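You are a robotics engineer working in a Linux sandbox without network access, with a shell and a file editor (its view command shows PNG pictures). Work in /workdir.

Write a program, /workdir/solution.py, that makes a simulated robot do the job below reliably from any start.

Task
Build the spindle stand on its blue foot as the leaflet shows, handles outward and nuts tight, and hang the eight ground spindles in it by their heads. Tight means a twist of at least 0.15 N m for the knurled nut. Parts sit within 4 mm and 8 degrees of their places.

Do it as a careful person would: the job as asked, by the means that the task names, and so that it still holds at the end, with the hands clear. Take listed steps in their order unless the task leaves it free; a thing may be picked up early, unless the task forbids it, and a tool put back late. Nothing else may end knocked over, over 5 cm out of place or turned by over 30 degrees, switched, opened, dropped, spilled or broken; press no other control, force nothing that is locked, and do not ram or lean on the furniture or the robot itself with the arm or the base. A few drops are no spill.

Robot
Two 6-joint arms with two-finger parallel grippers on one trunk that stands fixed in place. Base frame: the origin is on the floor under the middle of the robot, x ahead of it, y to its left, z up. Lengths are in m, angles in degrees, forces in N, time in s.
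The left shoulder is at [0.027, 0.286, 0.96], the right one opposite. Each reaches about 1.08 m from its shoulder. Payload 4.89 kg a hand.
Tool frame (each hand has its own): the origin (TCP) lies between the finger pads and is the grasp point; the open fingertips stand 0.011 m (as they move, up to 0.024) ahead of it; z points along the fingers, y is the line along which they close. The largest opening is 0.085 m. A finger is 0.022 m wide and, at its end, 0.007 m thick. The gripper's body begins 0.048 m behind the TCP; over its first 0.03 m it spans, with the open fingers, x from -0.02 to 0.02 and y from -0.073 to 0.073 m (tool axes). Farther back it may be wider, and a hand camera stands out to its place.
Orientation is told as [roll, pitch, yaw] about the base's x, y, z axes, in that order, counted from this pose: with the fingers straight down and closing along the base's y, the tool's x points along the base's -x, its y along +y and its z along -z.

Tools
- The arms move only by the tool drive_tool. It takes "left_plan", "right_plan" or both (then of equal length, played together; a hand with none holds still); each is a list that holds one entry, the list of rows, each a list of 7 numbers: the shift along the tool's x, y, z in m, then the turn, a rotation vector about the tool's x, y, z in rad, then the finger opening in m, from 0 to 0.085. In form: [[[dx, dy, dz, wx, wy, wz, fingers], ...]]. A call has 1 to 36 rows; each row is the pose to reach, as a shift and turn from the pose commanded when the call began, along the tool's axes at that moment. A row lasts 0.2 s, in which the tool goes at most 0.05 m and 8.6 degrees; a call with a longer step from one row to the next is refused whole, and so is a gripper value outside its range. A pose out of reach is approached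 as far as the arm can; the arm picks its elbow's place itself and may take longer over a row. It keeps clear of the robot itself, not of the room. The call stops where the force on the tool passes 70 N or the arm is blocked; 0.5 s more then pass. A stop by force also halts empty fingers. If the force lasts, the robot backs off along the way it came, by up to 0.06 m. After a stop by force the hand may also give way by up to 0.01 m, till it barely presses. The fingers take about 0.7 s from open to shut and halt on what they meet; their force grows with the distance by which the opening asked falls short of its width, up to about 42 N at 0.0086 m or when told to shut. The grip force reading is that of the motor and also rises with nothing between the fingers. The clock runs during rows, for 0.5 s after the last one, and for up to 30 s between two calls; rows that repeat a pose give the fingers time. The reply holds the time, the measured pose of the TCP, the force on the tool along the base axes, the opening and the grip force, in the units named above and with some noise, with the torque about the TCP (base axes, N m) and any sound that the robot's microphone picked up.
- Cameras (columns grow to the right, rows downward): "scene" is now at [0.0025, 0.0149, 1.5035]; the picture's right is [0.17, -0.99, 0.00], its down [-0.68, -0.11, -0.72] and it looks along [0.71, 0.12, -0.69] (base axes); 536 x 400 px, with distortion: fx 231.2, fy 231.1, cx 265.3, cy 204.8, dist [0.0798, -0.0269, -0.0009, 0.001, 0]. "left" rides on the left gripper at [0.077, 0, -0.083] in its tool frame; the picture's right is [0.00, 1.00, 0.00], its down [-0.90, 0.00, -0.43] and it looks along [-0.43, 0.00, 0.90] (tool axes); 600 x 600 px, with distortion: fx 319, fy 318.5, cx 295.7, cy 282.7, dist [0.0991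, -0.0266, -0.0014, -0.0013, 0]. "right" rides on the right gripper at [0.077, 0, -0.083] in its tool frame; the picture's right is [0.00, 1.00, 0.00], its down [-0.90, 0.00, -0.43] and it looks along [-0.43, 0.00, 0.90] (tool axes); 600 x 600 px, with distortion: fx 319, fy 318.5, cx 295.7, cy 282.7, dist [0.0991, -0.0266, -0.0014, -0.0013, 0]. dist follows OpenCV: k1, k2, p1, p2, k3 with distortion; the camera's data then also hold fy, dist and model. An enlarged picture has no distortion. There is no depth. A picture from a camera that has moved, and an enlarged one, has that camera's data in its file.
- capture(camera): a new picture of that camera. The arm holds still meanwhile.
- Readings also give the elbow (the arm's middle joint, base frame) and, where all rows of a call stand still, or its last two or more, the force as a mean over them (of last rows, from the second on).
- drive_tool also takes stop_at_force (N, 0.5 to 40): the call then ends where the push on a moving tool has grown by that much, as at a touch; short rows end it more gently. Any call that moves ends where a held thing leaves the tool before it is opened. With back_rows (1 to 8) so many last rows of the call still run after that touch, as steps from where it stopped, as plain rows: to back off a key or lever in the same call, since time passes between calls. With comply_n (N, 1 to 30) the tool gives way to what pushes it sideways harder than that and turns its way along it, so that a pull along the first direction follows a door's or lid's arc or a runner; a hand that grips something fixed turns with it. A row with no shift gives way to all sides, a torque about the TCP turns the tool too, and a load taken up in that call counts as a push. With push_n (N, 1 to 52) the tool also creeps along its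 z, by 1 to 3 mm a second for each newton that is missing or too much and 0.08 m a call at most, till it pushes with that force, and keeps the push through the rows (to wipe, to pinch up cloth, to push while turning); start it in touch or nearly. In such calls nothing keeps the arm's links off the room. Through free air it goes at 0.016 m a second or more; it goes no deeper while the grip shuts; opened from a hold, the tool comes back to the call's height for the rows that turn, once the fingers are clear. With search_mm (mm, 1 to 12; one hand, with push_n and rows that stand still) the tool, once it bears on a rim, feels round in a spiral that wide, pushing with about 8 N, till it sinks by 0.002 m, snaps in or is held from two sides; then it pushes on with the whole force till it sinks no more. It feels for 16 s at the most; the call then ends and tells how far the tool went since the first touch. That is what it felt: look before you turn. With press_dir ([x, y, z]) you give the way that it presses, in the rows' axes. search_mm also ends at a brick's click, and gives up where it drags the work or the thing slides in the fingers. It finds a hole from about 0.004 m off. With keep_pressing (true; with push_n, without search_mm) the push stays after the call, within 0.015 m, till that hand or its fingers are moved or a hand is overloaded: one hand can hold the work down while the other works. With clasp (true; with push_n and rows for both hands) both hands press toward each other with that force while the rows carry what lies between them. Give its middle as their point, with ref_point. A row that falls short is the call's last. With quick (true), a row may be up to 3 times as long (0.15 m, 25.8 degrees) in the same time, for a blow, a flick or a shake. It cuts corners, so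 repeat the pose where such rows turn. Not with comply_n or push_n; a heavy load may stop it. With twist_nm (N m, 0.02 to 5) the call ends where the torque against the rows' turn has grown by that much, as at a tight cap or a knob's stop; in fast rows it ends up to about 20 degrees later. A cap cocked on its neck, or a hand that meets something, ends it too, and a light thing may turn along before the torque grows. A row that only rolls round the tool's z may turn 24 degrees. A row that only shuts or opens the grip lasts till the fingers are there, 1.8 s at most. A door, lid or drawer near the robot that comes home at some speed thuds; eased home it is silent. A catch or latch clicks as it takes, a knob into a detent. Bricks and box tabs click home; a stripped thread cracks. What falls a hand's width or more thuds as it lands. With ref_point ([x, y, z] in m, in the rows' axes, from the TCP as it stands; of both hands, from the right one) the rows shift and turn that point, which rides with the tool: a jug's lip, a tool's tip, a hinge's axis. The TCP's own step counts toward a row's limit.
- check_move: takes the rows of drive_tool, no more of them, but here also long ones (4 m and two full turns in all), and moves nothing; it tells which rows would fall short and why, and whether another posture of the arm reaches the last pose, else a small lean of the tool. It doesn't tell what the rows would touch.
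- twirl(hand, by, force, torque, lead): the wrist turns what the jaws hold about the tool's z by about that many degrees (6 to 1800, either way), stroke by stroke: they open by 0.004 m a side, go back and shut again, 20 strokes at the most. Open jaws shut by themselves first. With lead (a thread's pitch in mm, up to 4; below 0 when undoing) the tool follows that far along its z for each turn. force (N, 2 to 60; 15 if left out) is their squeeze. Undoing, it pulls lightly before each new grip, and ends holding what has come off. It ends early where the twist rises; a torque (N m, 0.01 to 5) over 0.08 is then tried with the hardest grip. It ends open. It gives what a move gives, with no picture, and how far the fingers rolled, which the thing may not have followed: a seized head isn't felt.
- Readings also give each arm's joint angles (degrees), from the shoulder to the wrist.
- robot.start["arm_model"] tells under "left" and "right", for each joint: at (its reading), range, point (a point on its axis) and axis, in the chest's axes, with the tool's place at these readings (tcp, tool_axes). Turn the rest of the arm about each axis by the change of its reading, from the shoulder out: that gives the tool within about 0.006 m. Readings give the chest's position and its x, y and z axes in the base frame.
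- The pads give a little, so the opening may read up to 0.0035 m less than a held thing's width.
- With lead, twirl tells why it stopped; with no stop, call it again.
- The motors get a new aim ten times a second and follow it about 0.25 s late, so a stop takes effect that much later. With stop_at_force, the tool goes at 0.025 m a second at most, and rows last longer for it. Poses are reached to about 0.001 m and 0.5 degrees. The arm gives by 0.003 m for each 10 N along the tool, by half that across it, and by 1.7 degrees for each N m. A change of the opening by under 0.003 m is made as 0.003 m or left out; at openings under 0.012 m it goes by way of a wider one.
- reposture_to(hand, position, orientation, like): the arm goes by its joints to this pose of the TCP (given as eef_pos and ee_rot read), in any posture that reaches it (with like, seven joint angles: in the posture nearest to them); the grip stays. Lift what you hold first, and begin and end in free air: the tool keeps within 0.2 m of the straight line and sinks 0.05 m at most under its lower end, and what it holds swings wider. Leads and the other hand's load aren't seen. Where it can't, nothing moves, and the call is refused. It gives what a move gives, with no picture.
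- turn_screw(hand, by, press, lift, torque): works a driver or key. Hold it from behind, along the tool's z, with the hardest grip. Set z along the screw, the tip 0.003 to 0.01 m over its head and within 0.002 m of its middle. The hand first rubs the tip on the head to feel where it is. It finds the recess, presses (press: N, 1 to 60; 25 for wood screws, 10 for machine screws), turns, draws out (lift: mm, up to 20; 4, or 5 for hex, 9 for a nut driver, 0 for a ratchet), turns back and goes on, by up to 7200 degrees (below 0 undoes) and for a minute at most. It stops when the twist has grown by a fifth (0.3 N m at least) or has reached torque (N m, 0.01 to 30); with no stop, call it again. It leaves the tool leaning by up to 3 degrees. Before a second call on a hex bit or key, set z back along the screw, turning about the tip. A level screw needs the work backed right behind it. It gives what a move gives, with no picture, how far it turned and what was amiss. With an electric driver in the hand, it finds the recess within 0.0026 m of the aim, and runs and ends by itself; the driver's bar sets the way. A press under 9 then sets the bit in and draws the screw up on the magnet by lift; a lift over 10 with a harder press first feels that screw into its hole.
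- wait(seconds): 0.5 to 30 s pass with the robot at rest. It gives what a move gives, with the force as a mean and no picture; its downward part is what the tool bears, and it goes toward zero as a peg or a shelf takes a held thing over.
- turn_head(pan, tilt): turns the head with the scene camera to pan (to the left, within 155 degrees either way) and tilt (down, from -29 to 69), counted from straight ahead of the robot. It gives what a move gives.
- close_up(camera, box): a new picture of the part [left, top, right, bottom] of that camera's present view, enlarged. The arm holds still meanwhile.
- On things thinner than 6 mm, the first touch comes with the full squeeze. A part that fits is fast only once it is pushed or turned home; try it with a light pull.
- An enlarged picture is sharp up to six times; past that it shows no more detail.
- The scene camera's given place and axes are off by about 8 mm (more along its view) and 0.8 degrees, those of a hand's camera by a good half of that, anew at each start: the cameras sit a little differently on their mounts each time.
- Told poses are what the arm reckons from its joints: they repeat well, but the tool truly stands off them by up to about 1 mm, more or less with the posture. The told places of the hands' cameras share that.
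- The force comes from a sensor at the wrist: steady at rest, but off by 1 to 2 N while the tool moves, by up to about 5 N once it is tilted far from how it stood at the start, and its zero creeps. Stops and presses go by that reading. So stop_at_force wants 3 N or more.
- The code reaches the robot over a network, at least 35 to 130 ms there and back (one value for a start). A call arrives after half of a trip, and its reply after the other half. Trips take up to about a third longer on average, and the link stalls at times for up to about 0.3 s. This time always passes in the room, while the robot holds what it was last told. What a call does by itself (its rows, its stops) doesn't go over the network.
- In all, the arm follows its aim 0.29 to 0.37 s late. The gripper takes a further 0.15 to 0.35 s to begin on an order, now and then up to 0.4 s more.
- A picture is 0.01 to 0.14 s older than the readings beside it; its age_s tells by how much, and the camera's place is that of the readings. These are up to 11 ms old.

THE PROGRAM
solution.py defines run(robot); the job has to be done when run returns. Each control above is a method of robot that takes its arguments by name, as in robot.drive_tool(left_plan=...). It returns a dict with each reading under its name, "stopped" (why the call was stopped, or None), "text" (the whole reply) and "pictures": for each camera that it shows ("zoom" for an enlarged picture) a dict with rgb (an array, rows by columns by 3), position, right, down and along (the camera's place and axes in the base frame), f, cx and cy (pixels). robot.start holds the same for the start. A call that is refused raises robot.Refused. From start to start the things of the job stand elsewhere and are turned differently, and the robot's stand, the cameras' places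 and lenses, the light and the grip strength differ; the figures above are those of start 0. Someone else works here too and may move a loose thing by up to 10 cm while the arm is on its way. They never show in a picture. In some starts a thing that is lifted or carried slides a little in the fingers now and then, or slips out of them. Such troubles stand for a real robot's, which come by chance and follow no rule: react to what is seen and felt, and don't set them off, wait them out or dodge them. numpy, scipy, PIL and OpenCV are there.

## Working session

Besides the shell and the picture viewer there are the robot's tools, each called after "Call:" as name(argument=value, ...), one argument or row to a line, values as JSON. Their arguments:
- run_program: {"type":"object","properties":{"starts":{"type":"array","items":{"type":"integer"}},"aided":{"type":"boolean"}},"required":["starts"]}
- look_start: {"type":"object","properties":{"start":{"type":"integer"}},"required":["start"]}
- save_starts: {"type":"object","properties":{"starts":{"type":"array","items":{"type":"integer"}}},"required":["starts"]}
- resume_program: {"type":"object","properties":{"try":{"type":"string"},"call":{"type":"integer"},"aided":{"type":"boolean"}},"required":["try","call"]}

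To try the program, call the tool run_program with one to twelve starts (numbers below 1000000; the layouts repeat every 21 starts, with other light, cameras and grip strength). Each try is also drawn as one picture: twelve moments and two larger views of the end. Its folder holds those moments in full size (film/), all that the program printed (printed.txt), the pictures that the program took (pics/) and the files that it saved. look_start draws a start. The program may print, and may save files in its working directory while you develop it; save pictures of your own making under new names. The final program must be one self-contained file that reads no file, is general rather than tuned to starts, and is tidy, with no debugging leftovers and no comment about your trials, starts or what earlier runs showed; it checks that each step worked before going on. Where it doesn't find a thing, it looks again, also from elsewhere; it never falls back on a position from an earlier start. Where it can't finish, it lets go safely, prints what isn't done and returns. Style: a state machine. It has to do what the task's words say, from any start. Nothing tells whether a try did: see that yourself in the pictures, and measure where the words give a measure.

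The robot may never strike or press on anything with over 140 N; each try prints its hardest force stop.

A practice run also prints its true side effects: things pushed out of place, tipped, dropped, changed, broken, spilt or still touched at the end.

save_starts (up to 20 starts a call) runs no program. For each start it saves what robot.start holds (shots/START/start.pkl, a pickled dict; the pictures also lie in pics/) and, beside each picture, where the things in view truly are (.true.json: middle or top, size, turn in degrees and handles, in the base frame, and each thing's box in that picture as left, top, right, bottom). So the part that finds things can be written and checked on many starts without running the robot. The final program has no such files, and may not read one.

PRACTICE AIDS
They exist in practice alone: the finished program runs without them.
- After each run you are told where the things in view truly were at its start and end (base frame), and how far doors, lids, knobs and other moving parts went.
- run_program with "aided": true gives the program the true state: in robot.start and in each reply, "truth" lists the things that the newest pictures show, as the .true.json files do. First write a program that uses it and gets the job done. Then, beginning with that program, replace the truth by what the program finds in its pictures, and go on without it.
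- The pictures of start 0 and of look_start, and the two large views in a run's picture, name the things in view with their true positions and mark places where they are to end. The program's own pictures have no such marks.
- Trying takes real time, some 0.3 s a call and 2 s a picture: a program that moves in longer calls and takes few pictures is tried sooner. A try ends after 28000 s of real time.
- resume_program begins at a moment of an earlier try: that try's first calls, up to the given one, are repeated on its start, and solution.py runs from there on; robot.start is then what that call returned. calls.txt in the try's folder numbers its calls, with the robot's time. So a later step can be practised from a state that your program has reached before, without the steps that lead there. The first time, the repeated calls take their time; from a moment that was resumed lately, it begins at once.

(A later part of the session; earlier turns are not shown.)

View /workdir/pics/m.png

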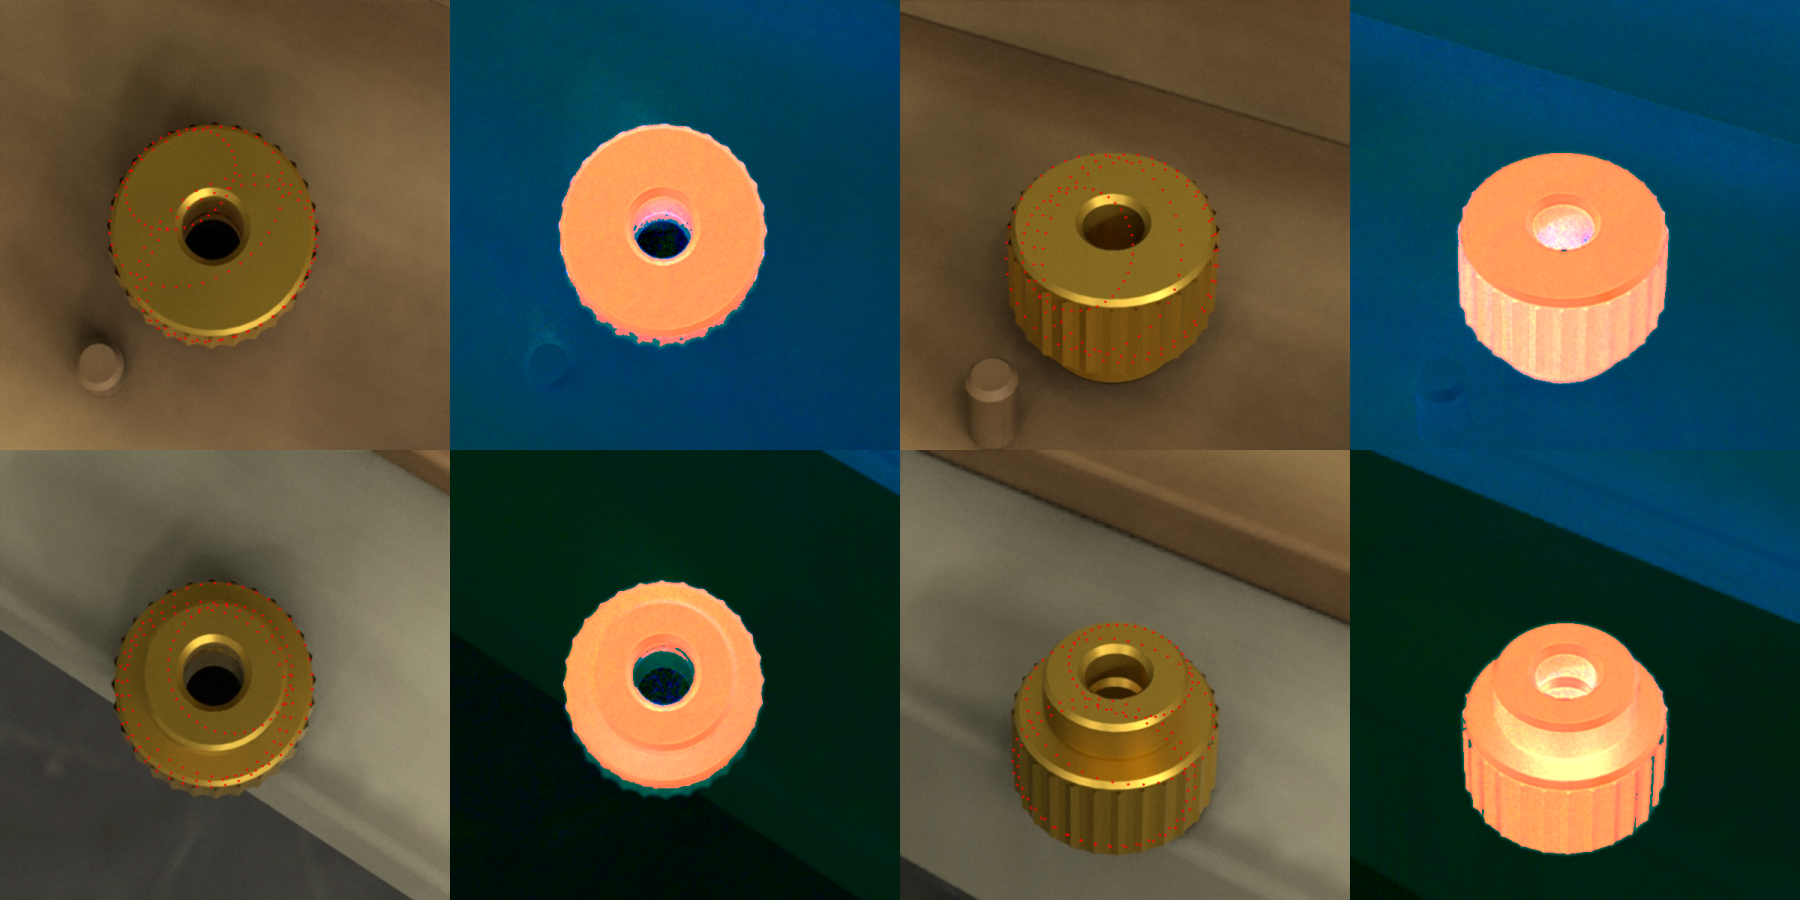

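```bash
cd /workdir && ls -la . src dev && wc -l src/*.py && cat src/10_base.py src/20_view.py
```

```text
.:
total 108
drwxr-xr-x  9 agent agent  4096 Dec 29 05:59 .
drwxr-xr-x 22 root  root   4096 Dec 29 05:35 ..
drwxr-xr-x  2 agent agent  4096 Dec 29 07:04 __pycache__
drwxr-xr-x  2 agent agent  4096 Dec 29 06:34 dev
drwxr-xr-x  2 agent agent  4096 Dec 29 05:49 pics
drwxr-xr-x 14 agent agent  4096 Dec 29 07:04 runs
drwxr-xr-x 22 agent agent  4096 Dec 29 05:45 shots
-rw-r--r--  1 agent agent 69466 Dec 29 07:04 solution.py
drwxr-xr-x  2 agent agent  4096 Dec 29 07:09 src
drwxr-xr-x  3 agent agent  4096 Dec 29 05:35 start0
-rw-r--r--  1 agent agent   605 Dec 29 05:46 tab.py

dev:
total 72
drwxr-xr-x 2 agent agent 4096 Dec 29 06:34 .
drwxr-xr-x 9 agent agent 4096 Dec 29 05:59 ..
-rwxr-xr-x 1 agent agent  104 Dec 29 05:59 build.sh
-rw-r--r-- 1 agent agent  176 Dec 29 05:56 cal0L.npy
-rw-r--r-- 1 agent agent 1636 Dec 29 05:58 col.py
-rw-r--r-- 1 agent agent 2563 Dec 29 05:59 e1.py
-rw-r--r-- 1 agent agent 2901 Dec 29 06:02 e2.py
-rw-r--r-- 1 agent agent  993 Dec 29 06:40 e3.py
-rw-r--r-- 1 agent agent  486 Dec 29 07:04 e4.py
-rw-r--r-- 1 agent agent 3140 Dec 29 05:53 lib0.py
-rw-r--r-- 1 agent agent 1148 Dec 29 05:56 m1.py
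-rw-r--r-- 1 agent agent 1472 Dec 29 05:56 m2.py
-rw-r--r-- 1 agent agent  635 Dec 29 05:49 mont.py
-rw-r--r-- 1 agent agent 2783 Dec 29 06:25 off.py
-rw-r--r-- 1 agent agent  774 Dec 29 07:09 t.py
-rw-r--r-- 1 agent agent 3703 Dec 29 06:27 tail.py
-rw-r--r-- 1 agent agent 4423 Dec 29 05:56 vis0.py

src:
total 100
drwxr-xr-x 2 agent agent  4096 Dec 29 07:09 .
drwxr-xr-x 9 agent agent  4096 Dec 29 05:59 ..
-rw-r--r-- 1 agent agent  2885 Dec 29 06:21 10_base.py
-rw-r--r-- 1 agent agent 16715 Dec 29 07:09 20_view.py
-rw-r--r-- 1 agent agent 11217 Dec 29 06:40 30_arm.py
-rw-r--r-- 1 agent agent  5549 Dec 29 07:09 40_parts.py
-rw-r--r-- 1 agent agent  8013 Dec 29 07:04 50_bench.py
-rw-r--r-- 1 agent agent   791 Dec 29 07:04 55_hands.py
-rw-r--r-- 1 agent agent  4913 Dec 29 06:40 60_foot.py
-rw-r--r-- 1 agent agent  5316 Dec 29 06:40 62_legs.py
-rw-r--r-- 1 agent agent  5269 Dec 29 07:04 64_plate.py
-rw-r--r-- 1 agent agent  4713 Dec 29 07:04 66_handles.py
-rw-r--r-- 1 agent agent  3248 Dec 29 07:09 68_nuts.py
  109 src/10_base.py
  347 src/20_view.py
  250 src/30_arm.py
  126 src/40_parts.py
  161 src/50_bench.py
   21 src/55_hands.py
   96 src/60_foot.py
  110 src/62_legs.py
  103 src/64_plate.py
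  101 src/66_handles.py
   60 src/68_nuts.py
 1484 total
"""Builds the spindle stand on its blue foot and hangs the eight spindles in it.

A state machine (class Job) takes the leaflet's steps in order: foot, legs, plate,
handles, nuts, spindles.  Parts are found by colour and shape, and then measured by
fitting their edges in the pictures of the hand cameras, which calibrate themselves
on the foot first.  Lengths are in m, angles in degrees, unless said otherwise.
"""
from itertools import product

import cv2
import numpy as np
from scipy.ndimage import gaussian_filter1d
from scipy.spatial.transform import Rotation

# ---------------------------------------------------------------- geometry

X, Y, Z = np.eye(3)
FINGERS_DOWN = np.diag([-1.0, 1.0, -1.0])


def unit(v):
    v = np.asarray(v, float)
    return v / (np.linalg.norm(v, axis=-1, keepdims=True) + 1e-12)


def norm(v):
    return float(np.linalg.norm(v))


def rotation(vector):
    """The matrix of a rotation vector (rad)."""
    return cv2.Rodrigues(np.asarray(vector, float))[0]


def rotation_vector(matrix):
    return Rotation.from_matrix(matrix).as_rotvec()


def about(axis, angle):
    return rotation(unit(axis) * np.radians(angle))


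def swing(a, b):
    """The rotation vector that takes direction a to direction b by the shortest way."""
    cross = np.cross(unit(a), unit(b))
    return unit(cross) * np.arctan2(norm(cross), unit(a) @ unit(b))


def angle_between(a, b):
    return np.degrees(norm(swing(a, b)))


def heading(v):
    return np.degrees(np.arctan2(v[1], v[0]))


def wrap(angle, period=360.0):
    return (angle + period / 2) % period - period / 2


def level(v):
    return np.array([v[0], v[1], 0.0])


def at_height(p, z):
    return np.array([p[0], p[1], z])


def tool_axes(head=0.0, lean=0.0, roll=0.0):
    """Fingers down, leant forward by `lean`, turned to `head`, rolled about themselves."""
    return about(Z, head) @ about(Y, -lean) @ FINGERS_DOWN @ about(Z, roll)


class Pose:
    """A place and axes."""

    def __init__(self, p, R=None):
        self.p = np.array(p, float)
        self.R = np.eye(3) if R is None else np.array(R, float)

    def __call__(self, points):
        return np.asarray(points, float) @ self.R.T + self.p

    def __matmul__(self, other):
        return Pose(self(other.p), self.R @ other.R)

    def inverse(self):
        return Pose(-self.R.T @ self.p, self.R.T)

    def shifted(self, shift):
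        return Pose(self.p + shift, self.R)

    def turned(self, vector, centre=None):
        centre = self.p if centre is None else centre
        turn = rotation(vector)
        return Pose(centre + turn @ (self.p - centre), turn @ self.R)

    @property
    def yaw(self):
        return heading(self.R[:, 0])

    @property
    def tilt(self):
        return angle_between(self.R[:, 2], Z)


class Setback(Exception):
    """A step did not work; the state machine looks again and retries."""


# ---------------------------------------------------------------- pictures


class View:
    """A picture with its camera's geometry; `mount` corrects its told pose and `gains` its colours."""

    def __init__(self, picture, mount=np.zeros(6), gains=1.0, tool=None, width=None):
        self.image = (picture["rgb"] * gains).astype(np.float32)
        axes = np.column_stack([picture[name] for name in ("right", "down", "along")])
        self.told = Pose(picture["position"], Rotation.from_matrix(axes).as_matrix())
        self.f, self.fy = picture["f"], picture.get("fy", picture["f"])
        self.cx, self.cy = picture["cx"], picture["cy"]
        self.dist = np.array(picture.get("dist", np.zeros(5)), float)
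        self.tool, self.width = tool, width
        self.correct(mount)
        self.clear = np.ones(self.image.shape[:2], np.uint8)
        for piece in gripper_pieces(width) if tool else []:
            self.hide(tool(piece))

    def correct(self, mount, shift=0.0):
        self.pose = (self.told @ Pose(mount[:3], rotation(mount[3:]))).shifted(shift)

    def project(self, points):
        d = (np.asarray(points) - self.pose.p) @ self.pose.R
        depth = np.maximum(d[..., 2], 1e-3)
        x, y = d[..., 0] / depth, d[..., 1] / depth
        k1, k2, p1, p2, k3 = self.dist
        r = np.minimum(x * x + y * y, 2.0)
        gain = 1 + r * (k1 + r * (k2 + r * k3))
        return np.stack([self.cx + self.f * (x * gain + 2 * p1 * x * y + p2 * (r + 2 * x * x)),
                         self.cy + self.fy * (y * gain + p1 * (r + 2 * y * y) + 2 * p2 * x * y)], -1)

    def ray(self, pixel):
        matrix = np.array([[self.f, 0, self.cx], [0, self.fy, self.cy], [0, 0, 1]])
        flat = cv2.undistortPointsIter(np.array(pixel, float).reshape(-1, 1, 2), matrix, self.dist,
                                       None, None, (3, 30, 1e-9)).reshape(-1, 2)
        return (np.c_[flat, np.ones(len(flat))] @ self.pose.R.T).reshape(np.shape(pixel)[:-1] + (3,))

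    def at_height(self, pixel, z):
        ray = self.ray(pixel)
        return self.pose.p + ray * (z - self.pose.p[2]) / ray[..., 2:]

    def pixels_per_metre(self, point):
        return self.f / max((point - self.pose.p) @ self.pose.R[:, 2], 0.03)

    def hide(self, points):
        """Leave out the part of the picture that the convex body with these corners covers."""
        pixels = np.clip(self.project(points), -2e4, 2e4).astype(np.int32)
        cv2.fillConvexPoly(self.clear, cv2.convexHull(pixels), 0)

    def shows(self, pixels):
        return sample(self.clear, pixels, cv2.INTER_NEAREST) > 0

    def smooth(self, sigma):
        return cv2.GaussianBlur(self.image, (0, 0), max(float(sigma), 0.6))


def gripper_pieces(width):
    """Corner points of convex pieces that enclose the gripper, in the tool's frame."""
    lead, half = fingertip_lead(width), width / 2

    def slab(outline, depth):
        return np.array([[x, y, z] for y, z in outline for x in (-depth, depth)])

    pieces = [slab([(y, z) for y in (-0.043, 0.043) for z in (-0.06, -0.085)], 0.033)]
    for side in (np.array([1, 1, 1]), np.array([1, -1, 1])):
        pad = [(half - 0.0003, lead + 0.001), (half + 0.009, lead + 0.001),
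               (half - 0.0003, lead - 0.039), (half + 0.012, lead - 0.039)]
        back = [(half + 0.004, lead - 0.025), (half + 0.016, lead - 0.025), (half + 0.004, lead - 0.05),
                (half + 0.033, lead - 0.046), (half + 0.031, lead - 0.058)]
        link = [(half + 0.001, lead - 0.039), (half + 0.014, lead - 0.037), (0.005, -0.07), (0.02, -0.08)]
        knuckle = [(half + 0.03, lead - 0.044), (half + 0.01, lead - 0.05), (0.069, -0.07), (0.03, -0.085)]
        pieces += [slab(outline, depth) * side for outline, depth in
                   ((pad, 0.012), (back, 0.012), (link, 0.021), (knuckle, 0.012))]
    return pieces


def sample(image, pixels, how=cv2.INTER_LINEAR):
    """The image's values at an array of pixels; 0 outside."""
    flat = np.reshape(pixels, (-1, 2)).astype(np.float32)
    padded = np.vstack([flat, np.zeros((-len(flat) % 1024, 2), np.float32)]).reshape(-1, 1024, 2)
    values = cv2.remap(image, padded, None, how, borderMode=cv2.BORDER_CONSTANT)
    return values.reshape((-1,) + image.shape[2:])[:len(flat)].reshape(np.shape(pixels)[:-1] + image.shape[2:])


# ---------------------------------------------------------------- fitting edges


class Edges:
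    """Points on a part's edges, each with the edge's direction and a direction across it.

    `sign` is 1 where the picture grows brighter in the across direction, 0 where any change counts.
    """

    def __init__(self, points, along, across, sign=0):
        self.points = np.reshape(points, (-1, 3))
        self.along = np.broadcast_to(along, self.points.shape)
        self.across = np.broadcast_to(across, self.points.shape)
        self.sign = np.broadcast_to(sign, len(self.points))

    def __getitem__(self, keep):
        return Edges(self.points[keep], self.along[keep], self.across[keep], self.sign[keep])

    def placed(self, pose):
        return Edges(pose(self.points), self.along @ pose.R.T, self.across @ pose.R.T, self.sign)


def joined(parts):
    return Edges(*(np.concatenate([getattr(part, name) for part in parts])
                   for name in ("points", "along", "across", "sign")))


def segment(a, b, across, count, sign=0):
    a, b = np.array(a, float), np.array(b, float)
    share = (np.arange(count)[:, None] + 1.0) / (count + 1)
    return Edges(a + (b - a) * share, unit(b - a), unit(across), sign)


def rectangle(centre, half_x, half_y, count, sign=0):
    sides = [(X * half_x, Y * half_y), (-X * half_x, Y * half_y), (Y * half_y, X * half_x), (-Y * half_y, X * half_x)]
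    return joined([segment(centre + out - run, centre + out + run, out, count, sign) for out, run in sides])


def circle(centre, radius, count, sign=0):
    angles = np.arange(count) * 2 * np.pi / count
    out = np.c_[np.cos(angles), np.sin(angles), np.zeros(count)]
    return Edges(centre + radius * out, np.cross(Z, out), out, sign)


def rod_outline(eye, radius, low, high, count, centre=(0, 0, 0)):
    """The two sides of a cylinder along z, as seen from `eye`."""
    towards = level(eye - centre)
    forward = min(radius / max(norm(towards), 1e-6), 0.9)
    sides = [forward * unit(towards) + side * np.sqrt(1 - forward ** 2) * np.cross(Z, unit(towards))
             for side in (-1, 1)]
    return joined([segment(centre + radius * out + low * Z, centre + radius * out + high * Z, out, count)
                   for out in sides])


def bar_outline(eye, half, low, high, count):
    """The two outer edges of a square bar along z, as seen from `eye`."""
    corners = half * np.array([[1, 1, 0], [1, -1, 0], [-1, 1, 0], [-1, -1, 0]])
    aside = np.cross(Z, unit(level(eye)))
    bearing = unit(corners - level(eye)) @ aside
    return joined([segment(corners[k] + low * Z, corners[k] + high * Z, out, count)
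                   for k, out in ((bearing.argmax(), aside), (bearing.argmin(), -aside))])


def contrast(before, after, sign, brightness):
    """The change of colour across edges, as a share of the brightness there."""
    change = (after - before) / (brightness + 12.0)
    return np.where(sign == 0, np.sqrt((change ** 2).mean(-1)), change.mean(-1) * sign)


class Trace:
    """The edges that a picture shows within `reach` of the places where a model expects them."""

    def __init__(self, view, edges, reach, choices):
        self.view = view
        self.pixels = view.project(edges.points)
        along = unit(view.project(edges.points + 1e-4 * edges.along) - self.pixels)
        self.normal = along[:, ::-1] * [-1, 1]
        outward = view.project(edges.points + 1e-4 * edges.across) - self.pixels
        self.normal *= np.where((outward * self.normal).sum(1) < 0, -1, 1)[:, None]
        self.scale = view.pixels_per_metre(edges.points.mean(0))
        span = max(reach * self.scale, 1.5)
        step = max(0.5, span / 14)
        offsets = step * np.arange(-np.ceil(span / step) - 5, np.ceil(span / step) + 6)
        across = self.pixels[:, None] + self.normal[:, None] * offsets[:, None]
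        image = view.smooth(0.6 * step)
        profile = np.mean([sample(image, across + k * max(1, step) * along[:, None]) for k in range(-2, 3)], 0)
        profile = gaussian_filter1d(profile, 1.0, axis=1)
        strength = contrast(profile[:, 2:-6], profile[:, 6:-2], edges.sign[:, None], profile.mean((1, 2), keepdims=True))
        left, middle, right = strength[:, :-2], strength[:, 1:-1], strength[:, 2:]
        peak = (middle >= left) & (middle > right) & (middle > 0.03) & view.shows(across[:, 5:-5])
        peak &= middle > 0.25 * (middle * peak).max(1, keepdims=True)
        fine = offsets[5:-5] + step * 0.5 * (left - right) / np.minimum(left - 2 * middle + right, -1e-9)
        best = np.argsort(-middle * peak, axis=1)[:, :choices]
        self.found = np.where(np.take_along_axis(peak, best, 1), np.take_along_axis(fine, best, 1), np.inf)
        self.visible = view.shows(across[:, [3, len(offsets) // 2, -4]]).sum(1) >= 2

    def misses(self, points):
        """For each model point, the distance (m) to the nearest edge found for it; inf for none."""
        moved = ((self.view.project(points) - self.pixels) * self.normal).sum(1)
        gaps = moved[:, None] - self.found
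        return gaps[np.arange(len(gaps)), np.abs(gaps).argmin(1)] / self.scale


def robust_solve(misses, x, spread):
    """Least squares that shrugs off outliers; `spread` is how far each unknown may be from 0."""
    x, free = x.copy(), np.nonzero(spread)[0]
    for _ in range(5):
        r = misses(x)
        use = np.isfinite(r)
        if use.sum() < 6:
            break
        r = r[use]
        nudges = np.eye(len(x))[free] * spread * 1e-4
        J = np.clip(np.column_stack([(misses(x + nudge)[use] - r) / 1e-4 for nudge in nudges]), -1, 1)
        sigma = max(1.5 * np.median(np.abs(r)), 5e-5)
        weight = 1 / (1 + (r / (2 * sigma)) ** 2) ** 2 / (3 * sigma) ** 2
        curvature = J.T @ (J * weight[:, None]) + np.eye(len(free))
        x[free] -= spread[free] * np.linalg.solve(curvature, J.T @ (weight * r) + x[free] / spread[free])
    return x


def leeway(x=0.0, y=0.0, z=0.0, roll=0.0, pitch=0.0, yaw=0.0):
    """How far a pose may be off, along and about its own axes."""
    return np.r_[x, y, z, np.radians([roll, pitch, yaw])]


def displaced(pose, x):
    return pose @ Pose(x[:3], rotation(x[3:6]))


def seen_from(view, shape, pose):
    return shape(pose.inverse()(view.pose.p))


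def agreement(views, shape, pose, within=0.0005):
    """The share of a shape's visible edge points that the pictures bear out."""
    hits = total = count = 0
    for view in views:
        edges = seen_from(view, shape, pose).placed(pose)
        trace = Trace(view, edges, 2 * within, 3)
        near = np.abs(trace.misses(edges.points)) < max(within, 0.7 / trace.scale)
        hits, total, count = hits + (near & trace.visible).sum(), total + trace.visible.sum(), count + len(near)
    return hits / max(total, 0.3 * count)


def refine(views, shape, pose, spread, reaches=(0.002, 0.0012, 0.0008)):
    """Fit a shape's edges to the pictures, starting from a pose that is off by about `spread`."""
    x = np.zeros(6)
    for stage, reach in enumerate(reaches):
        now = displaced(pose, x)
        models = [seen_from(view, shape, now) for view in views]
        traces = [Trace(view, model.placed(now), reach, 3 if stage else 1) for view, model in zip(views, models)]
        x = robust_solve(lambda x: np.concatenate([trace.misses(displaced(pose, x)(model.points))
                                                   for trace, model in zip(traces, models)]), x, spread)
    return displaced(pose, x)


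def scan(views, shape, pose, reach, turn=0.0, depth=0.0, step=0.0015, axes=(X, Y, Z)):
    """The best place for a shape on a grid: shifted along two of its axes, turned about the third
    and moved by up to `depth` along the first view's line of sight."""
    def grid(limit, pitch):
        return np.arange(-round(limit / pitch), round(limit / pitch) + 1) * pitch

    first, second, third = (pose.R @ axis for axis in axes)
    run = grid(reach, step)
    shifts = (run[:, None, None] * first + run[None, :, None] * second).reshape(-1, 3)
    models = [seen_from(view, shape, pose) for view in views]
    images = [view.smooth(0.45 * step * view.pixels_per_metre(pose.p)) for view in views]
    arm = max(np.linalg.norm(np.cross(models[0].points, axes[2]), axis=1).max(), step)
    best = (-1.0, pose)
    for angle, nearer in product(grid(np.radians(turn), step / arm), grid(depth, 3 * step)):
        trial, score = pose.turned(third * angle).shifted(nearer * unit(views[0].pose.p - pose.p)), 0.0
        for view, model, image in zip(views, models, images):
            edges = model.placed(trial)
            places = edges.points + shifts[:, None]
            before, after = (view.project(places + k * 0.7 * step * edges.across) for k in (-1, 1))
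            a, b = sample(image, before), sample(image, after)
            strength = np.clip(contrast(a, b, edges.sign, (a + b).mean(-1, keepdims=True) / 2), 0, 0.35)
            score = score + np.where(view.shows(before) & view.shows(after), strength, 0.04).mean(1)
        if score.max() > best[0]:
            best = (score.max(), trial.shifted(shifts[score.argmax()]))
    return best[1]


# ---------------------------------------------------------------- colours and maps


def tints(rgb):
    """Red and blue against green (logarithms), and the brightness."""
    rgb = rgb.astype(np.float32) + 4
    return np.log(rgb[..., 0] / rgb[..., 1]), np.log(rgb[..., 2] / rgb[..., 1]), rgb.mean(-1)


def is_blue(rgb):
    red, blue, _ = tints(rgb)
    return (red < -0.25) & (blue > 0.15)


def is_green(rgb):
    red, blue, _ = tints(rgb)
    return (red < -0.3) & (blue < -0.1)


def is_yellow(rgb):
    red, blue, _ = tints(rgb)
    return (blue < -0.5) & (blue + 1.2 * red < -0.36) & (red > -0.12)


def is_brass(rgb):
    red, blue, _ = tints(rgb)
    return (blue < -0.75) & (blue + 0.8 * red < -0.55)


def is_wood(rgb):
    red, blue, _ = tints(rgb)
    return (red > 0.11) & (red - blue > 0.45) & ~is_yellow(rgb)


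class Plan:
    """A square piece of a level plane, seen from above; rows run along x and columns along y."""

    def __init__(self, centre, half, cell):
        self.cell = cell
        run = np.arange(-round(half / cell), round(half / cell) + 1) * cell
        self.points = centre + run[:, None, None] * X + run[None, :, None] * Y

    def colours(self, view):
        """The colour of each cell in a picture, and whether the picture shows that cell."""
        pixels = view.project(self.points)
        middle = self.points[len(self.points) // 2, len(self.points) // 2]
        image = view.smooth(0.3 * self.cell * view.pixels_per_metre(middle))
        ahead = (self.points - view.pose.p) @ view.pose.R[:, 2] > 0.03
        return sample(image, pixels), view.shows(pixels) & ahead

    def votes(self, views, test):
        """From 1 where the pictures show the colour to -1 where they do not; 0 where none shows."""
        total = shown = 0.0
        for view in views:
            colours, seen = self.colours(view)
            total, shown = total + seen * (2.0 * test(colours) - 1), shown + seen
        return (total / np.maximum(shown, 1)).astype(np.float32)

    def stencil(self, boxes, yaw, margin=0.0):
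        """A mask of boxes (x, y, half length, half width), turned by yaw, on this plan's grid."""
        radius = max(np.hypot(abs(x) + a + margin, abs(y) + b + margin) for x, y, a, b in boxes)
        local = Plan(np.zeros(3), radius, self.cell).points @ about(Z, yaw)
        return np.any([(np.abs(local[..., 0] - x) <= a + margin) & (np.abs(local[..., 1] - y) <= b + margin)
                       for x, y, a, b in boxes], axis=0).astype(np.float32)

    def match(self, votes, boxes, yaws, rim):
        """The pose at which the boxes hold the colour and a rim round them does not, and its score."""
        best = (-np.inf, None)
        for yaw in yaws:
            outer, inner = self.stencil(boxes, yaw, rim), self.stencil(boxes, yaw)
            inner = np.pad(inner, (len(outer) - len(inner)) // 2)
            kernel = 0.6 * inner / inner.sum() - 0.4 * (outer - inner) / (outer - inner).sum()
            score = cv2.filter2D(votes, -1, kernel, borderType=cv2.BORDER_CONSTANT)
            cell = np.unravel_index(score.argmax(), score.shape)
            if score[cell] > best[0]:
                best = (float(score[cell]), Pose(self.points[cell], about(Z, yaw)))
        return best[1], best[0]
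```

```bash
cd /workdir && cat src/30_arm.py src/40_parts.py
```

```text
# ---------------------------------------------------------------- arms

ROW_SHIFT, ROW_TURN, ROW_ROLL, MOST_ROWS = 0.045, 8.0, 20.0, 36
FULL_OPEN = 0.085
MOVING_JOINTS = [0, 1, 3, 4, 5, 6]
CAMERA = np.array([0.077, 0.0, -0.083])


def fingertip_lead(width):
    """How far the fingertips stand ahead of the TCP at this opening."""
    return float(np.interp(width, [0, 0.02, 0.04, 0.06, 0.085], [0.024, 0.0237, 0.0218, 0.0182, 0.011]))


def hand_balls(width):
    """Centres (tool frame) and radii of balls that stand for the hand, its camera and the wrist."""
    half, lead = width / 2, fingertip_lead(width)
    finger = [(half + 0.004, lead - 0.008, 0.01), (half + 0.012, lead - 0.033, 0.014),
              (half + 0.018, lead - 0.052, 0.014), (0.053, -0.068, 0.014)]
    balls = [(0, side * y, z, radius) for y, z, radius in finger for side in (-1, 1)]
    balls += [(0, 0, z, 0.042) for z in (-0.1, -0.14, -0.18, -0.22)] + [(0.08, 0, -0.093, 0.032)]
    return np.array(balls)[:, :3], np.array(balls)[:, 3]


def told_pose(readings, side):
    turn = Rotation.from_euler("xyz", readings[f"{side}_ee_rot"], degrees=True).as_matrix()
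    return Pose(readings[f"{side}_eef_pos"], turn @ FINGERS_DOWN)


class Link:
    """The calls to the robot; keeps the newest of every reading."""

    def __init__(self, robot):
        self.robot = robot
        self.readings = dict(robot.start)

    def call(self, name, **arguments):
        try:
            reply = getattr(self.robot, name)(**arguments)
        except self.robot.Refused as refusal:
            raise Setback(f"{name} was refused: {refusal}")
        self.readings.update(reply)
        return reply


class Arm:
    """One arm: its kinematics, its moves and its camera."""

    def __init__(self, link, side):
        self.link, self.side = link, side
        model = link.robot.start["arm_model"][side]
        chest = np.array(link.robot.start["chest position"])
        self.q0 = np.radians(model["at"])[MOVING_JOINTS]
        self.limits = np.radians(model["range"])[MOVING_JOINTS]
        self.points = np.array(model["point"])[MOVING_JOINTS] + chest
        self.axes = unit(np.array(model["axis"])[MOVING_JOINTS])
        self.tool0 = Pose(np.array(model["tcp"]) + chest,
                          Rotation.from_matrix(np.array(model["tool_axes"]).T).as_matrix())
        self.base = level(self.points[0])
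        self.opening = FULL_OPEN
        self.mount = np.zeros(6)
        self.gains = np.ones(3)

    def reading(self, name):
        return np.array(self.link.readings[f"{self.side}_{name}"], float)

    @property
    def pose(self):
        return told_pose(self.link.readings, self.side)

    @property
    def joints(self):
        return np.radians(self.reading("joint angles"))[MOVING_JOINTS]

    @property
    def width(self):
        return float(self.reading("width"))

    @property
    def force(self):
        return self.reading("force")

    def forward(self, q):
        """The tool's pose, and a point and the axis of each joint, at joint angles q."""
        frame, points, axes = Pose(np.zeros(3)), [], []
        for point, axis, change in zip(self.points, self.axes, q - self.q0):
            points.append(frame(point))
            axes.append(frame.R @ axis)
            turn = rotation(axis * change)
            frame = frame @ Pose(point - turn @ point, turn)
        return frame @ self.tool0, np.array(points), np.array(axes)

    def solve(self, goal, q):
        """Joint angles for a pose, followed on from q; None if it is out of reach."""
        q = q.copy()
        for _ in range(60):
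            tool, points, axes = self.forward(q)
            error = np.r_[goal.p - tool.p, 0.3 * cv2.Rodrigues(goal.R @ tool.R.T)[0].ravel()]
            if norm(error) < 2e-4:
                return q
            J = np.vstack([np.cross(axes, tool.p - points).T, 0.3 * axes.T])
            step = np.linalg.solve(J.T @ J + 1e-5 * np.eye(6), J.T @ error)
            q += step * min(1.0, 0.35 / np.abs(step).max())
            q[2] = max(q[2], self.limits[2, 0])
        return None

    def posture(self, goal):
        """Joint angles that reach a pose with some room to every limit, or None."""
        start = self.tool0.turned(swing(self.tool0.R[:, 2], goal.R[:, 2]))
        q = self.solve(Pose(goal.p, start.R), self.q0)
        q = None if q is None else self.solve(goal, q)
        if q is None:
            return None
        q[5] = wrap(q[5], 2 * np.pi)
        room = np.radians([5, 5, 14, 5, 5, 6])
        inside = (q > self.limits[:, 0] + room) & (q < self.limits[:, 1] - room)
        return q if inside.all() and abs(np.sin(q[4])) > 0.25 else None

    def reaches(self, *goals):
        return all(self.posture(goal) is not None for goal in goals)

    def bearing(self, point):
        return heading(point - self.base)

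    def drive(self, poses, origin=None, openings=None, **options):
        """Play poses as rows, counted from `origin` (by default from where the tool is)."""
        origin = origin or self.pose
        openings = openings or [self.opening] * len(poses)
        back = origin.inverse()
        rows = [[float(v) for v in (*back(pose.p), *rotation_vector(back.R @ pose.R), opening)]
                for pose, opening in zip(poses, openings)]
        self.opening = openings[-1]
        return self.link.call("drive_tool", **{f"{self.side}_plan": [rows]}, **options)

    def line(self, start, goal, step=ROW_SHIFT):
        """Poses along a straight way; the hand rolls the way round that its last joint allows."""
        lean = swing(start.R[:, 2], goal.R[:, 2])
        rest = (rotation(lean) @ start.R).T @ goal.R
        roll = heading(rest[:, 0])
        if abs(roll) > 1 or norm(goal.p - start.p) > 0.1:
            q = self.solve(start, self.joints)
            q = None if q is None else self.solve(Pose(goal.p, rotation(lean) @ start.R), q)
            if q is not None:
                sense = np.sign(self.axes[5] @ self.tool0.R[:, 2])
                last = np.degrees(q[5])
                roll = sense * (wrap(last + sense * roll) - last)
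        distance, leaning = norm(goal.p - start.p), np.degrees(norm(lean))
        only_rolls = distance < 1e-6 and leaning < 1e-4
        turns = np.hypot(leaning, roll) / (ROW_ROLL if only_rolls else ROW_TURN)
        count = int(max(1, np.ceil(distance / step), np.ceil(turns)))
        return [Pose(start.p + (goal.p - start.p) * t, rotation(lean * t) @ start.R @ about(Z, roll * t))
                for t in np.arange(1, count + 1) / count]

    def move(self, *goals, opening=None, step=ROW_SHIFT, rest=0):
        """Go through free air by way of the goals; a stop is a setback."""
        if opening is not None:
            self.opening = opening
        poses = []
        for goal in goals:
            poses += self.line(poses[-1] if poses else self.pose, goal, step)
        stopped = self.play(poses + poses[-1:] * rest)
        if stopped:
            raise Setback(f"the {self.side} arm was stopped: {stopped}")
        if norm(self.pose.p - goals[-1].p) > 0.012:
            raise Setback(f"the {self.side} arm fell short of its goal")

    def travel(self, goal, height, opening=None, step=ROW_SHIFT):
        """Go up to `height`, across, and down to the goal."""
        here, way = self.pose, [goal]
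        near = norm(level(goal.p - here.p)) < 0.03 and norm(rotation_vector(goal.R @ here.R.T)) < 0.2
        if not near:
            if goal.p[2] < height:
                way[:0] = [Pose(at_height(goal.p, height), goal.R)] * 2
            if here.p[2] < height:
                way[:0] = [Pose(at_height(here.p, height), here.R)] * 2
        self.move(*way, opening=opening, step=step)

    def shift(self, shift, step=0.02, **options):
        """Shift the commanded pose; returns whether the call was stopped."""
        origin = self.pose
        count = int(np.clip(np.ceil(norm(shift) / step), 1, MOST_ROWS))
        poses = [origin.shifted(np.asarray(shift) * k / count) for k in range(1, count + 1)]
        return bool(self.drive(poses, origin, **options)["stopped"])

    def settle(self, goal, point=(0, 0, 0), within=0.0006, along=Z, tries=4):
        """Bring a point that rides with the tool to where the goal puts it, closely across `along`."""
        for _ in range(tries):
            pose = self.pose
            error = goal(point) - pose(point)
            across = error - (error @ along) * along
            if np.degrees(norm(rotation_vector(goal.R @ pose.R.T))) > 0.6 or norm(error) > 0.002:
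                self.move(goal, step=0.02)
            elif norm(across) > within:
                self.shift(0.7 * across)
            else:
                break

    def play(self, poses, **options):
        """Play any number of poses as rows; returns why they were stopped, or None."""
        origin = self.pose
        while poses:
            turned = [norm(rotation_vector(origin.R.T @ pose.R)) > 2.9 for pose in poses[:MOST_ROWS]]
            count = turned.index(True) if any(turned) else len(turned)
            stopped = self.drive(poses[:count], origin, **options)["stopped"]
            if stopped:
                return stopped
            origin, poses = poses[count - 1], poses[count:]
        return None

    def feel(self, push, radius):
        """Press down and feel round for a hole."""
        down = [float(v) for v in self.pose.R.T @ -Z]
        self.drive([self.pose] * 2, push_n=push, search_mm=1000 * radius, press_dir=down)

    def grip(self, opening):
        """Open or shut the fingers in place; returns the width that they come to."""
        pose = self.pose
        self.drive([pose], pose, [opening])
        return self.width

    def view(self, picture):
        return View(picture, self.mount, self.gains, self.pose, self.width)

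    def look(self):
        return self.view(self.link.call("capture", camera=self.side)["pictures"][self.side])

    def camera(self):
        """The geometry of the camera's present view, without taking a picture."""
        first = self.link.robot.start
        moved = self.pose @ told_pose(first, self.side).inverse()
        picture = dict(first["pictures"][self.side])
        picture.update({name: moved.R @ picture[name] for name in ("right", "down", "along")},
                       position=moved(picture["position"]))
        return self.view(picture)

    def look_at(self, points, margin=12):
        """An enlarged picture that shows these points."""
        camera = self.camera()
        pixels = camera.project(np.reshape(points, (-1, 3)))
        low, high = pixels.min(0) - margin, pixels.max(0) + margin
        size = np.array(camera.image.shape[1::-1])
        side = float(np.clip((high - low).max(), 100, size.min()))
        corner = np.clip((low + high - side) / 2, 0, size - side)
        box = [int(v) for v in (*corner, *(corner + side))]
        return self.view(self.link.call("close_up", camera=self.side, box=box)["pictures"]["zoom"])


def viewpoint(target, distance, axes, slant=12):
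    """The tool's pose from which its camera sees a target, `slant` off the fingers' direction."""
    return Pose(target - axes @ (distance * about(Y, -slant) @ Z + CAMERA), axes)

# ---------------------------------------------------------------- the parts

# The stand's frame lies level with the tops of the foot's sockets, x along the foot.
USUAL_BENCH = 0.74
FOOT_HEIGHT, BOARD_HEIGHT, SOCKET_DEPTH = 0.034, 0.010, 0.030
CORNERS = np.array([[x, y, 0] for y in (0.05, -0.05) for x in (-0.095, 0.095)])
HOLES = np.array([[x, y, 0] for y in (0.022, -0.022) for x in (-0.054, -0.018, 0.018, 0.054)])
LEG_SIDE, LEG_BAR, LEG_LENGTH = 0.012, 0.130, 0.160
PLATE_TOP = LEG_BAR - SOCKET_DEPTH + 0.006
HANDLE_TOP = PLATE_TOP + 0.010
STUD_TIP = LEG_LENGTH - SOCKET_DEPTH
SHANK, SPINDLE_LENGTH = 0.112, 0.140

# The rack's frame lies on its board, in the middle of the row of legs, x toward the spindles.
RACK_BOARD = [(0.053, 0.0, 0.153, 0.134)]
LEG_SLOTS = [Pose([0, y, 0]) for y in (0.09, 0.03, -0.03, -0.09)]
SPINDLE_SLOTS = [Pose([0.05, y, 0.022], about(Y, 90)) for y in np.arange(-3.5, 4) * 0.032]

FOOT_BOXES = [(0.0, 0.0, 0.125, 0.08)]
PLATE_BOXES = [(0.0, 0.0, 0.108, 0.064)]
HANDLE_BOXES = [(0.0, 0.0, 0.009, 0.062), (0.0335, 0.0, 0.004, 0.03),
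                (0.02, 0.03, 0.012, 0.004), (0.02, -0.03, 0.012, 0.004)]


def socket_shape(eye, centre=np.zeros(3), count=8):
    return joined([rectangle(centre, 0.0062, 0.0062, count, 1), rectangle(centre, 0.012, 0.012, count)])


def foot_shape(eye):
    return joined([socket_shape(eye, corner, 5) for corner in CORNERS])


def foot_outline(eye):
    return joined([foot_shape(eye), rectangle(-0.02 * Z, 0.125, 0.08, 12)])


def leg_shape(eye):
    """A leg's upper part; its frame lies at its lower end, z toward the stud."""
    return joined([bar_outline(eye, 0.0058, 0.035, LEG_BAR, 16), rectangle(LEG_BAR * Z, 0.0058, 0.0058, 3),
                   rod_outline(eye, 0.003, LEG_BAR + 0.004, LEG_LENGTH - 0.004, 5)])


def spindle_shape(eye):
    """A spindle's frame lies at its tip, z toward the head."""
    return joined([rod_outline(eye, 0.004, 0.003, SHANK - 0.003, 16),
                   rod_outline(eye, 0.006, SHANK + 0.002, SPINDLE_LENGTH - 0.002, 6),
                   end_outline(eye, 0.003, 0.0, -1), end_outline(eye, 0.0055, SPINDLE_LENGTH, 1)])


def end_outline(eye, radius, z, side):
    """The arc that bounds a cylinder's upper (side 1) or lower (side -1) end, as seen from `eye`."""
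    facing = (eye[2] - z) * side > 0
    middle = heading(eye) + (180 if facing else 0)
    angles = np.radians(middle + np.linspace(-50, 50, 5))
    out = np.c_[np.cos(angles), np.sin(angles), np.zeros(5)]
    sight = unit(z * Z - eye)
    return Edges(z * Z + radius * out, np.cross(Z, out), unit(side * Z - side * sight[2] * sight))


def rack_shape(eye):
    parts = [(leg_shape, slot) for slot in LEG_SLOTS] + [(spindle_shape, slot) for slot in SPINDLE_SLOTS]
    return joined([shape(slot.inverse()(eye)).placed(slot) for shape, slot in parts])


def plate_holes(eye):
    """The plate's frame lies in the middle of its upper face."""
    return joined([circle(hole, 0.0045, 12) for hole in HOLES])


def plate_shape(eye):
    return joined([plate_holes(eye), *(circle(corner, 0.00375, 10) for corner in CORNERS),
                   rectangle(np.zeros(3), 0.108, 0.064, 10)])


def handle_shape(eye):
    """A handle's frame lies in the middle of its bar's upper face, x toward the loop."""
    loop = Pose([0.0335, 0, -0.005], about(X, 90))
    return joined([circle(0.05 * Y, 0.0038, 16), circle(-0.05 * Y, 0.0038, 16),
                   segment([-0.009, -0.062, 0], [-0.009, 0.062, 0], -X, 14),
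                   segment([0.009, -0.062, 0], [0.009, 0.062, 0], X, 14),
                   *(segment([-0.009, y, 0], [0.009, y, 0], y * Y, 4) for y in (-0.062, 0.062)),
                   rod_outline(loop.inverse()(eye), 0.004, -0.02, 0.02, 6).placed(loop)])


def nut_shape(eye):
    """A nut's frame lies in the middle of its upper face."""
    return joined([circle(np.zeros(3), 0.0029, 16), circle(np.zeros(3), 0.0098, 28)])


def box_corners(half_x, half_y, low, high):
    return np.array(list(product((-half_x, half_x), (-half_y, half_y), (low, high))))


def find_flat(views, test, boxes, centre, half, cell, yaws, rim):
    """The best place for a flat thing of one colour, and a score up to 1."""
    plan = Plan(centre, half, cell)
    return plan.match(plan.votes(views, test), boxes, yaws, rim)


def follow(views, shape, pose, reach, turn, spread):
    """Look for a shape near a pose; returns its fitted pose and how well the pictures bear it out."""
    if reach > 0.003:
        pose = scan(views, shape, pose, reach, turn)
    pose = refine(views, shape, pose, spread)
    return pose, agreement(views, shape, pose)


def calibrate(views, poses, shape):
    """A camera's mount, from views of one thing that was fitted in each alone; and the misfit left."""
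    traces, models = [], []
    for view, pose in zip(views, poses):
        models.append(seen_from(view, shape, pose))
        traces.append(Trace(view, models[-1].placed(pose), 0.0008, 1))
    start = Pose(poses[0].p, about(Z, poses[0].yaw))

    def misses(x):
        for view in views:
            view.correct(x[:6])
        return np.concatenate([trace.misses(displaced(start, x[6:])(model.points))
                               for trace, model in zip(traces, models)])

    spread = np.r_[leeway(0.006, 0.006, 0.008, 0.7, 0.7, 0.7), leeway(0.02, 0.02, 0.02, 0.1, 0.1, 3)]
    x = robust_solve(misses, robust_solve(misses, np.zeros(12), spread), spread)
    left = np.abs(misses(x))
    return x[:6], displaced(start, x[6:]), float(np.percentile(left[np.isfinite(left)], 80))
```

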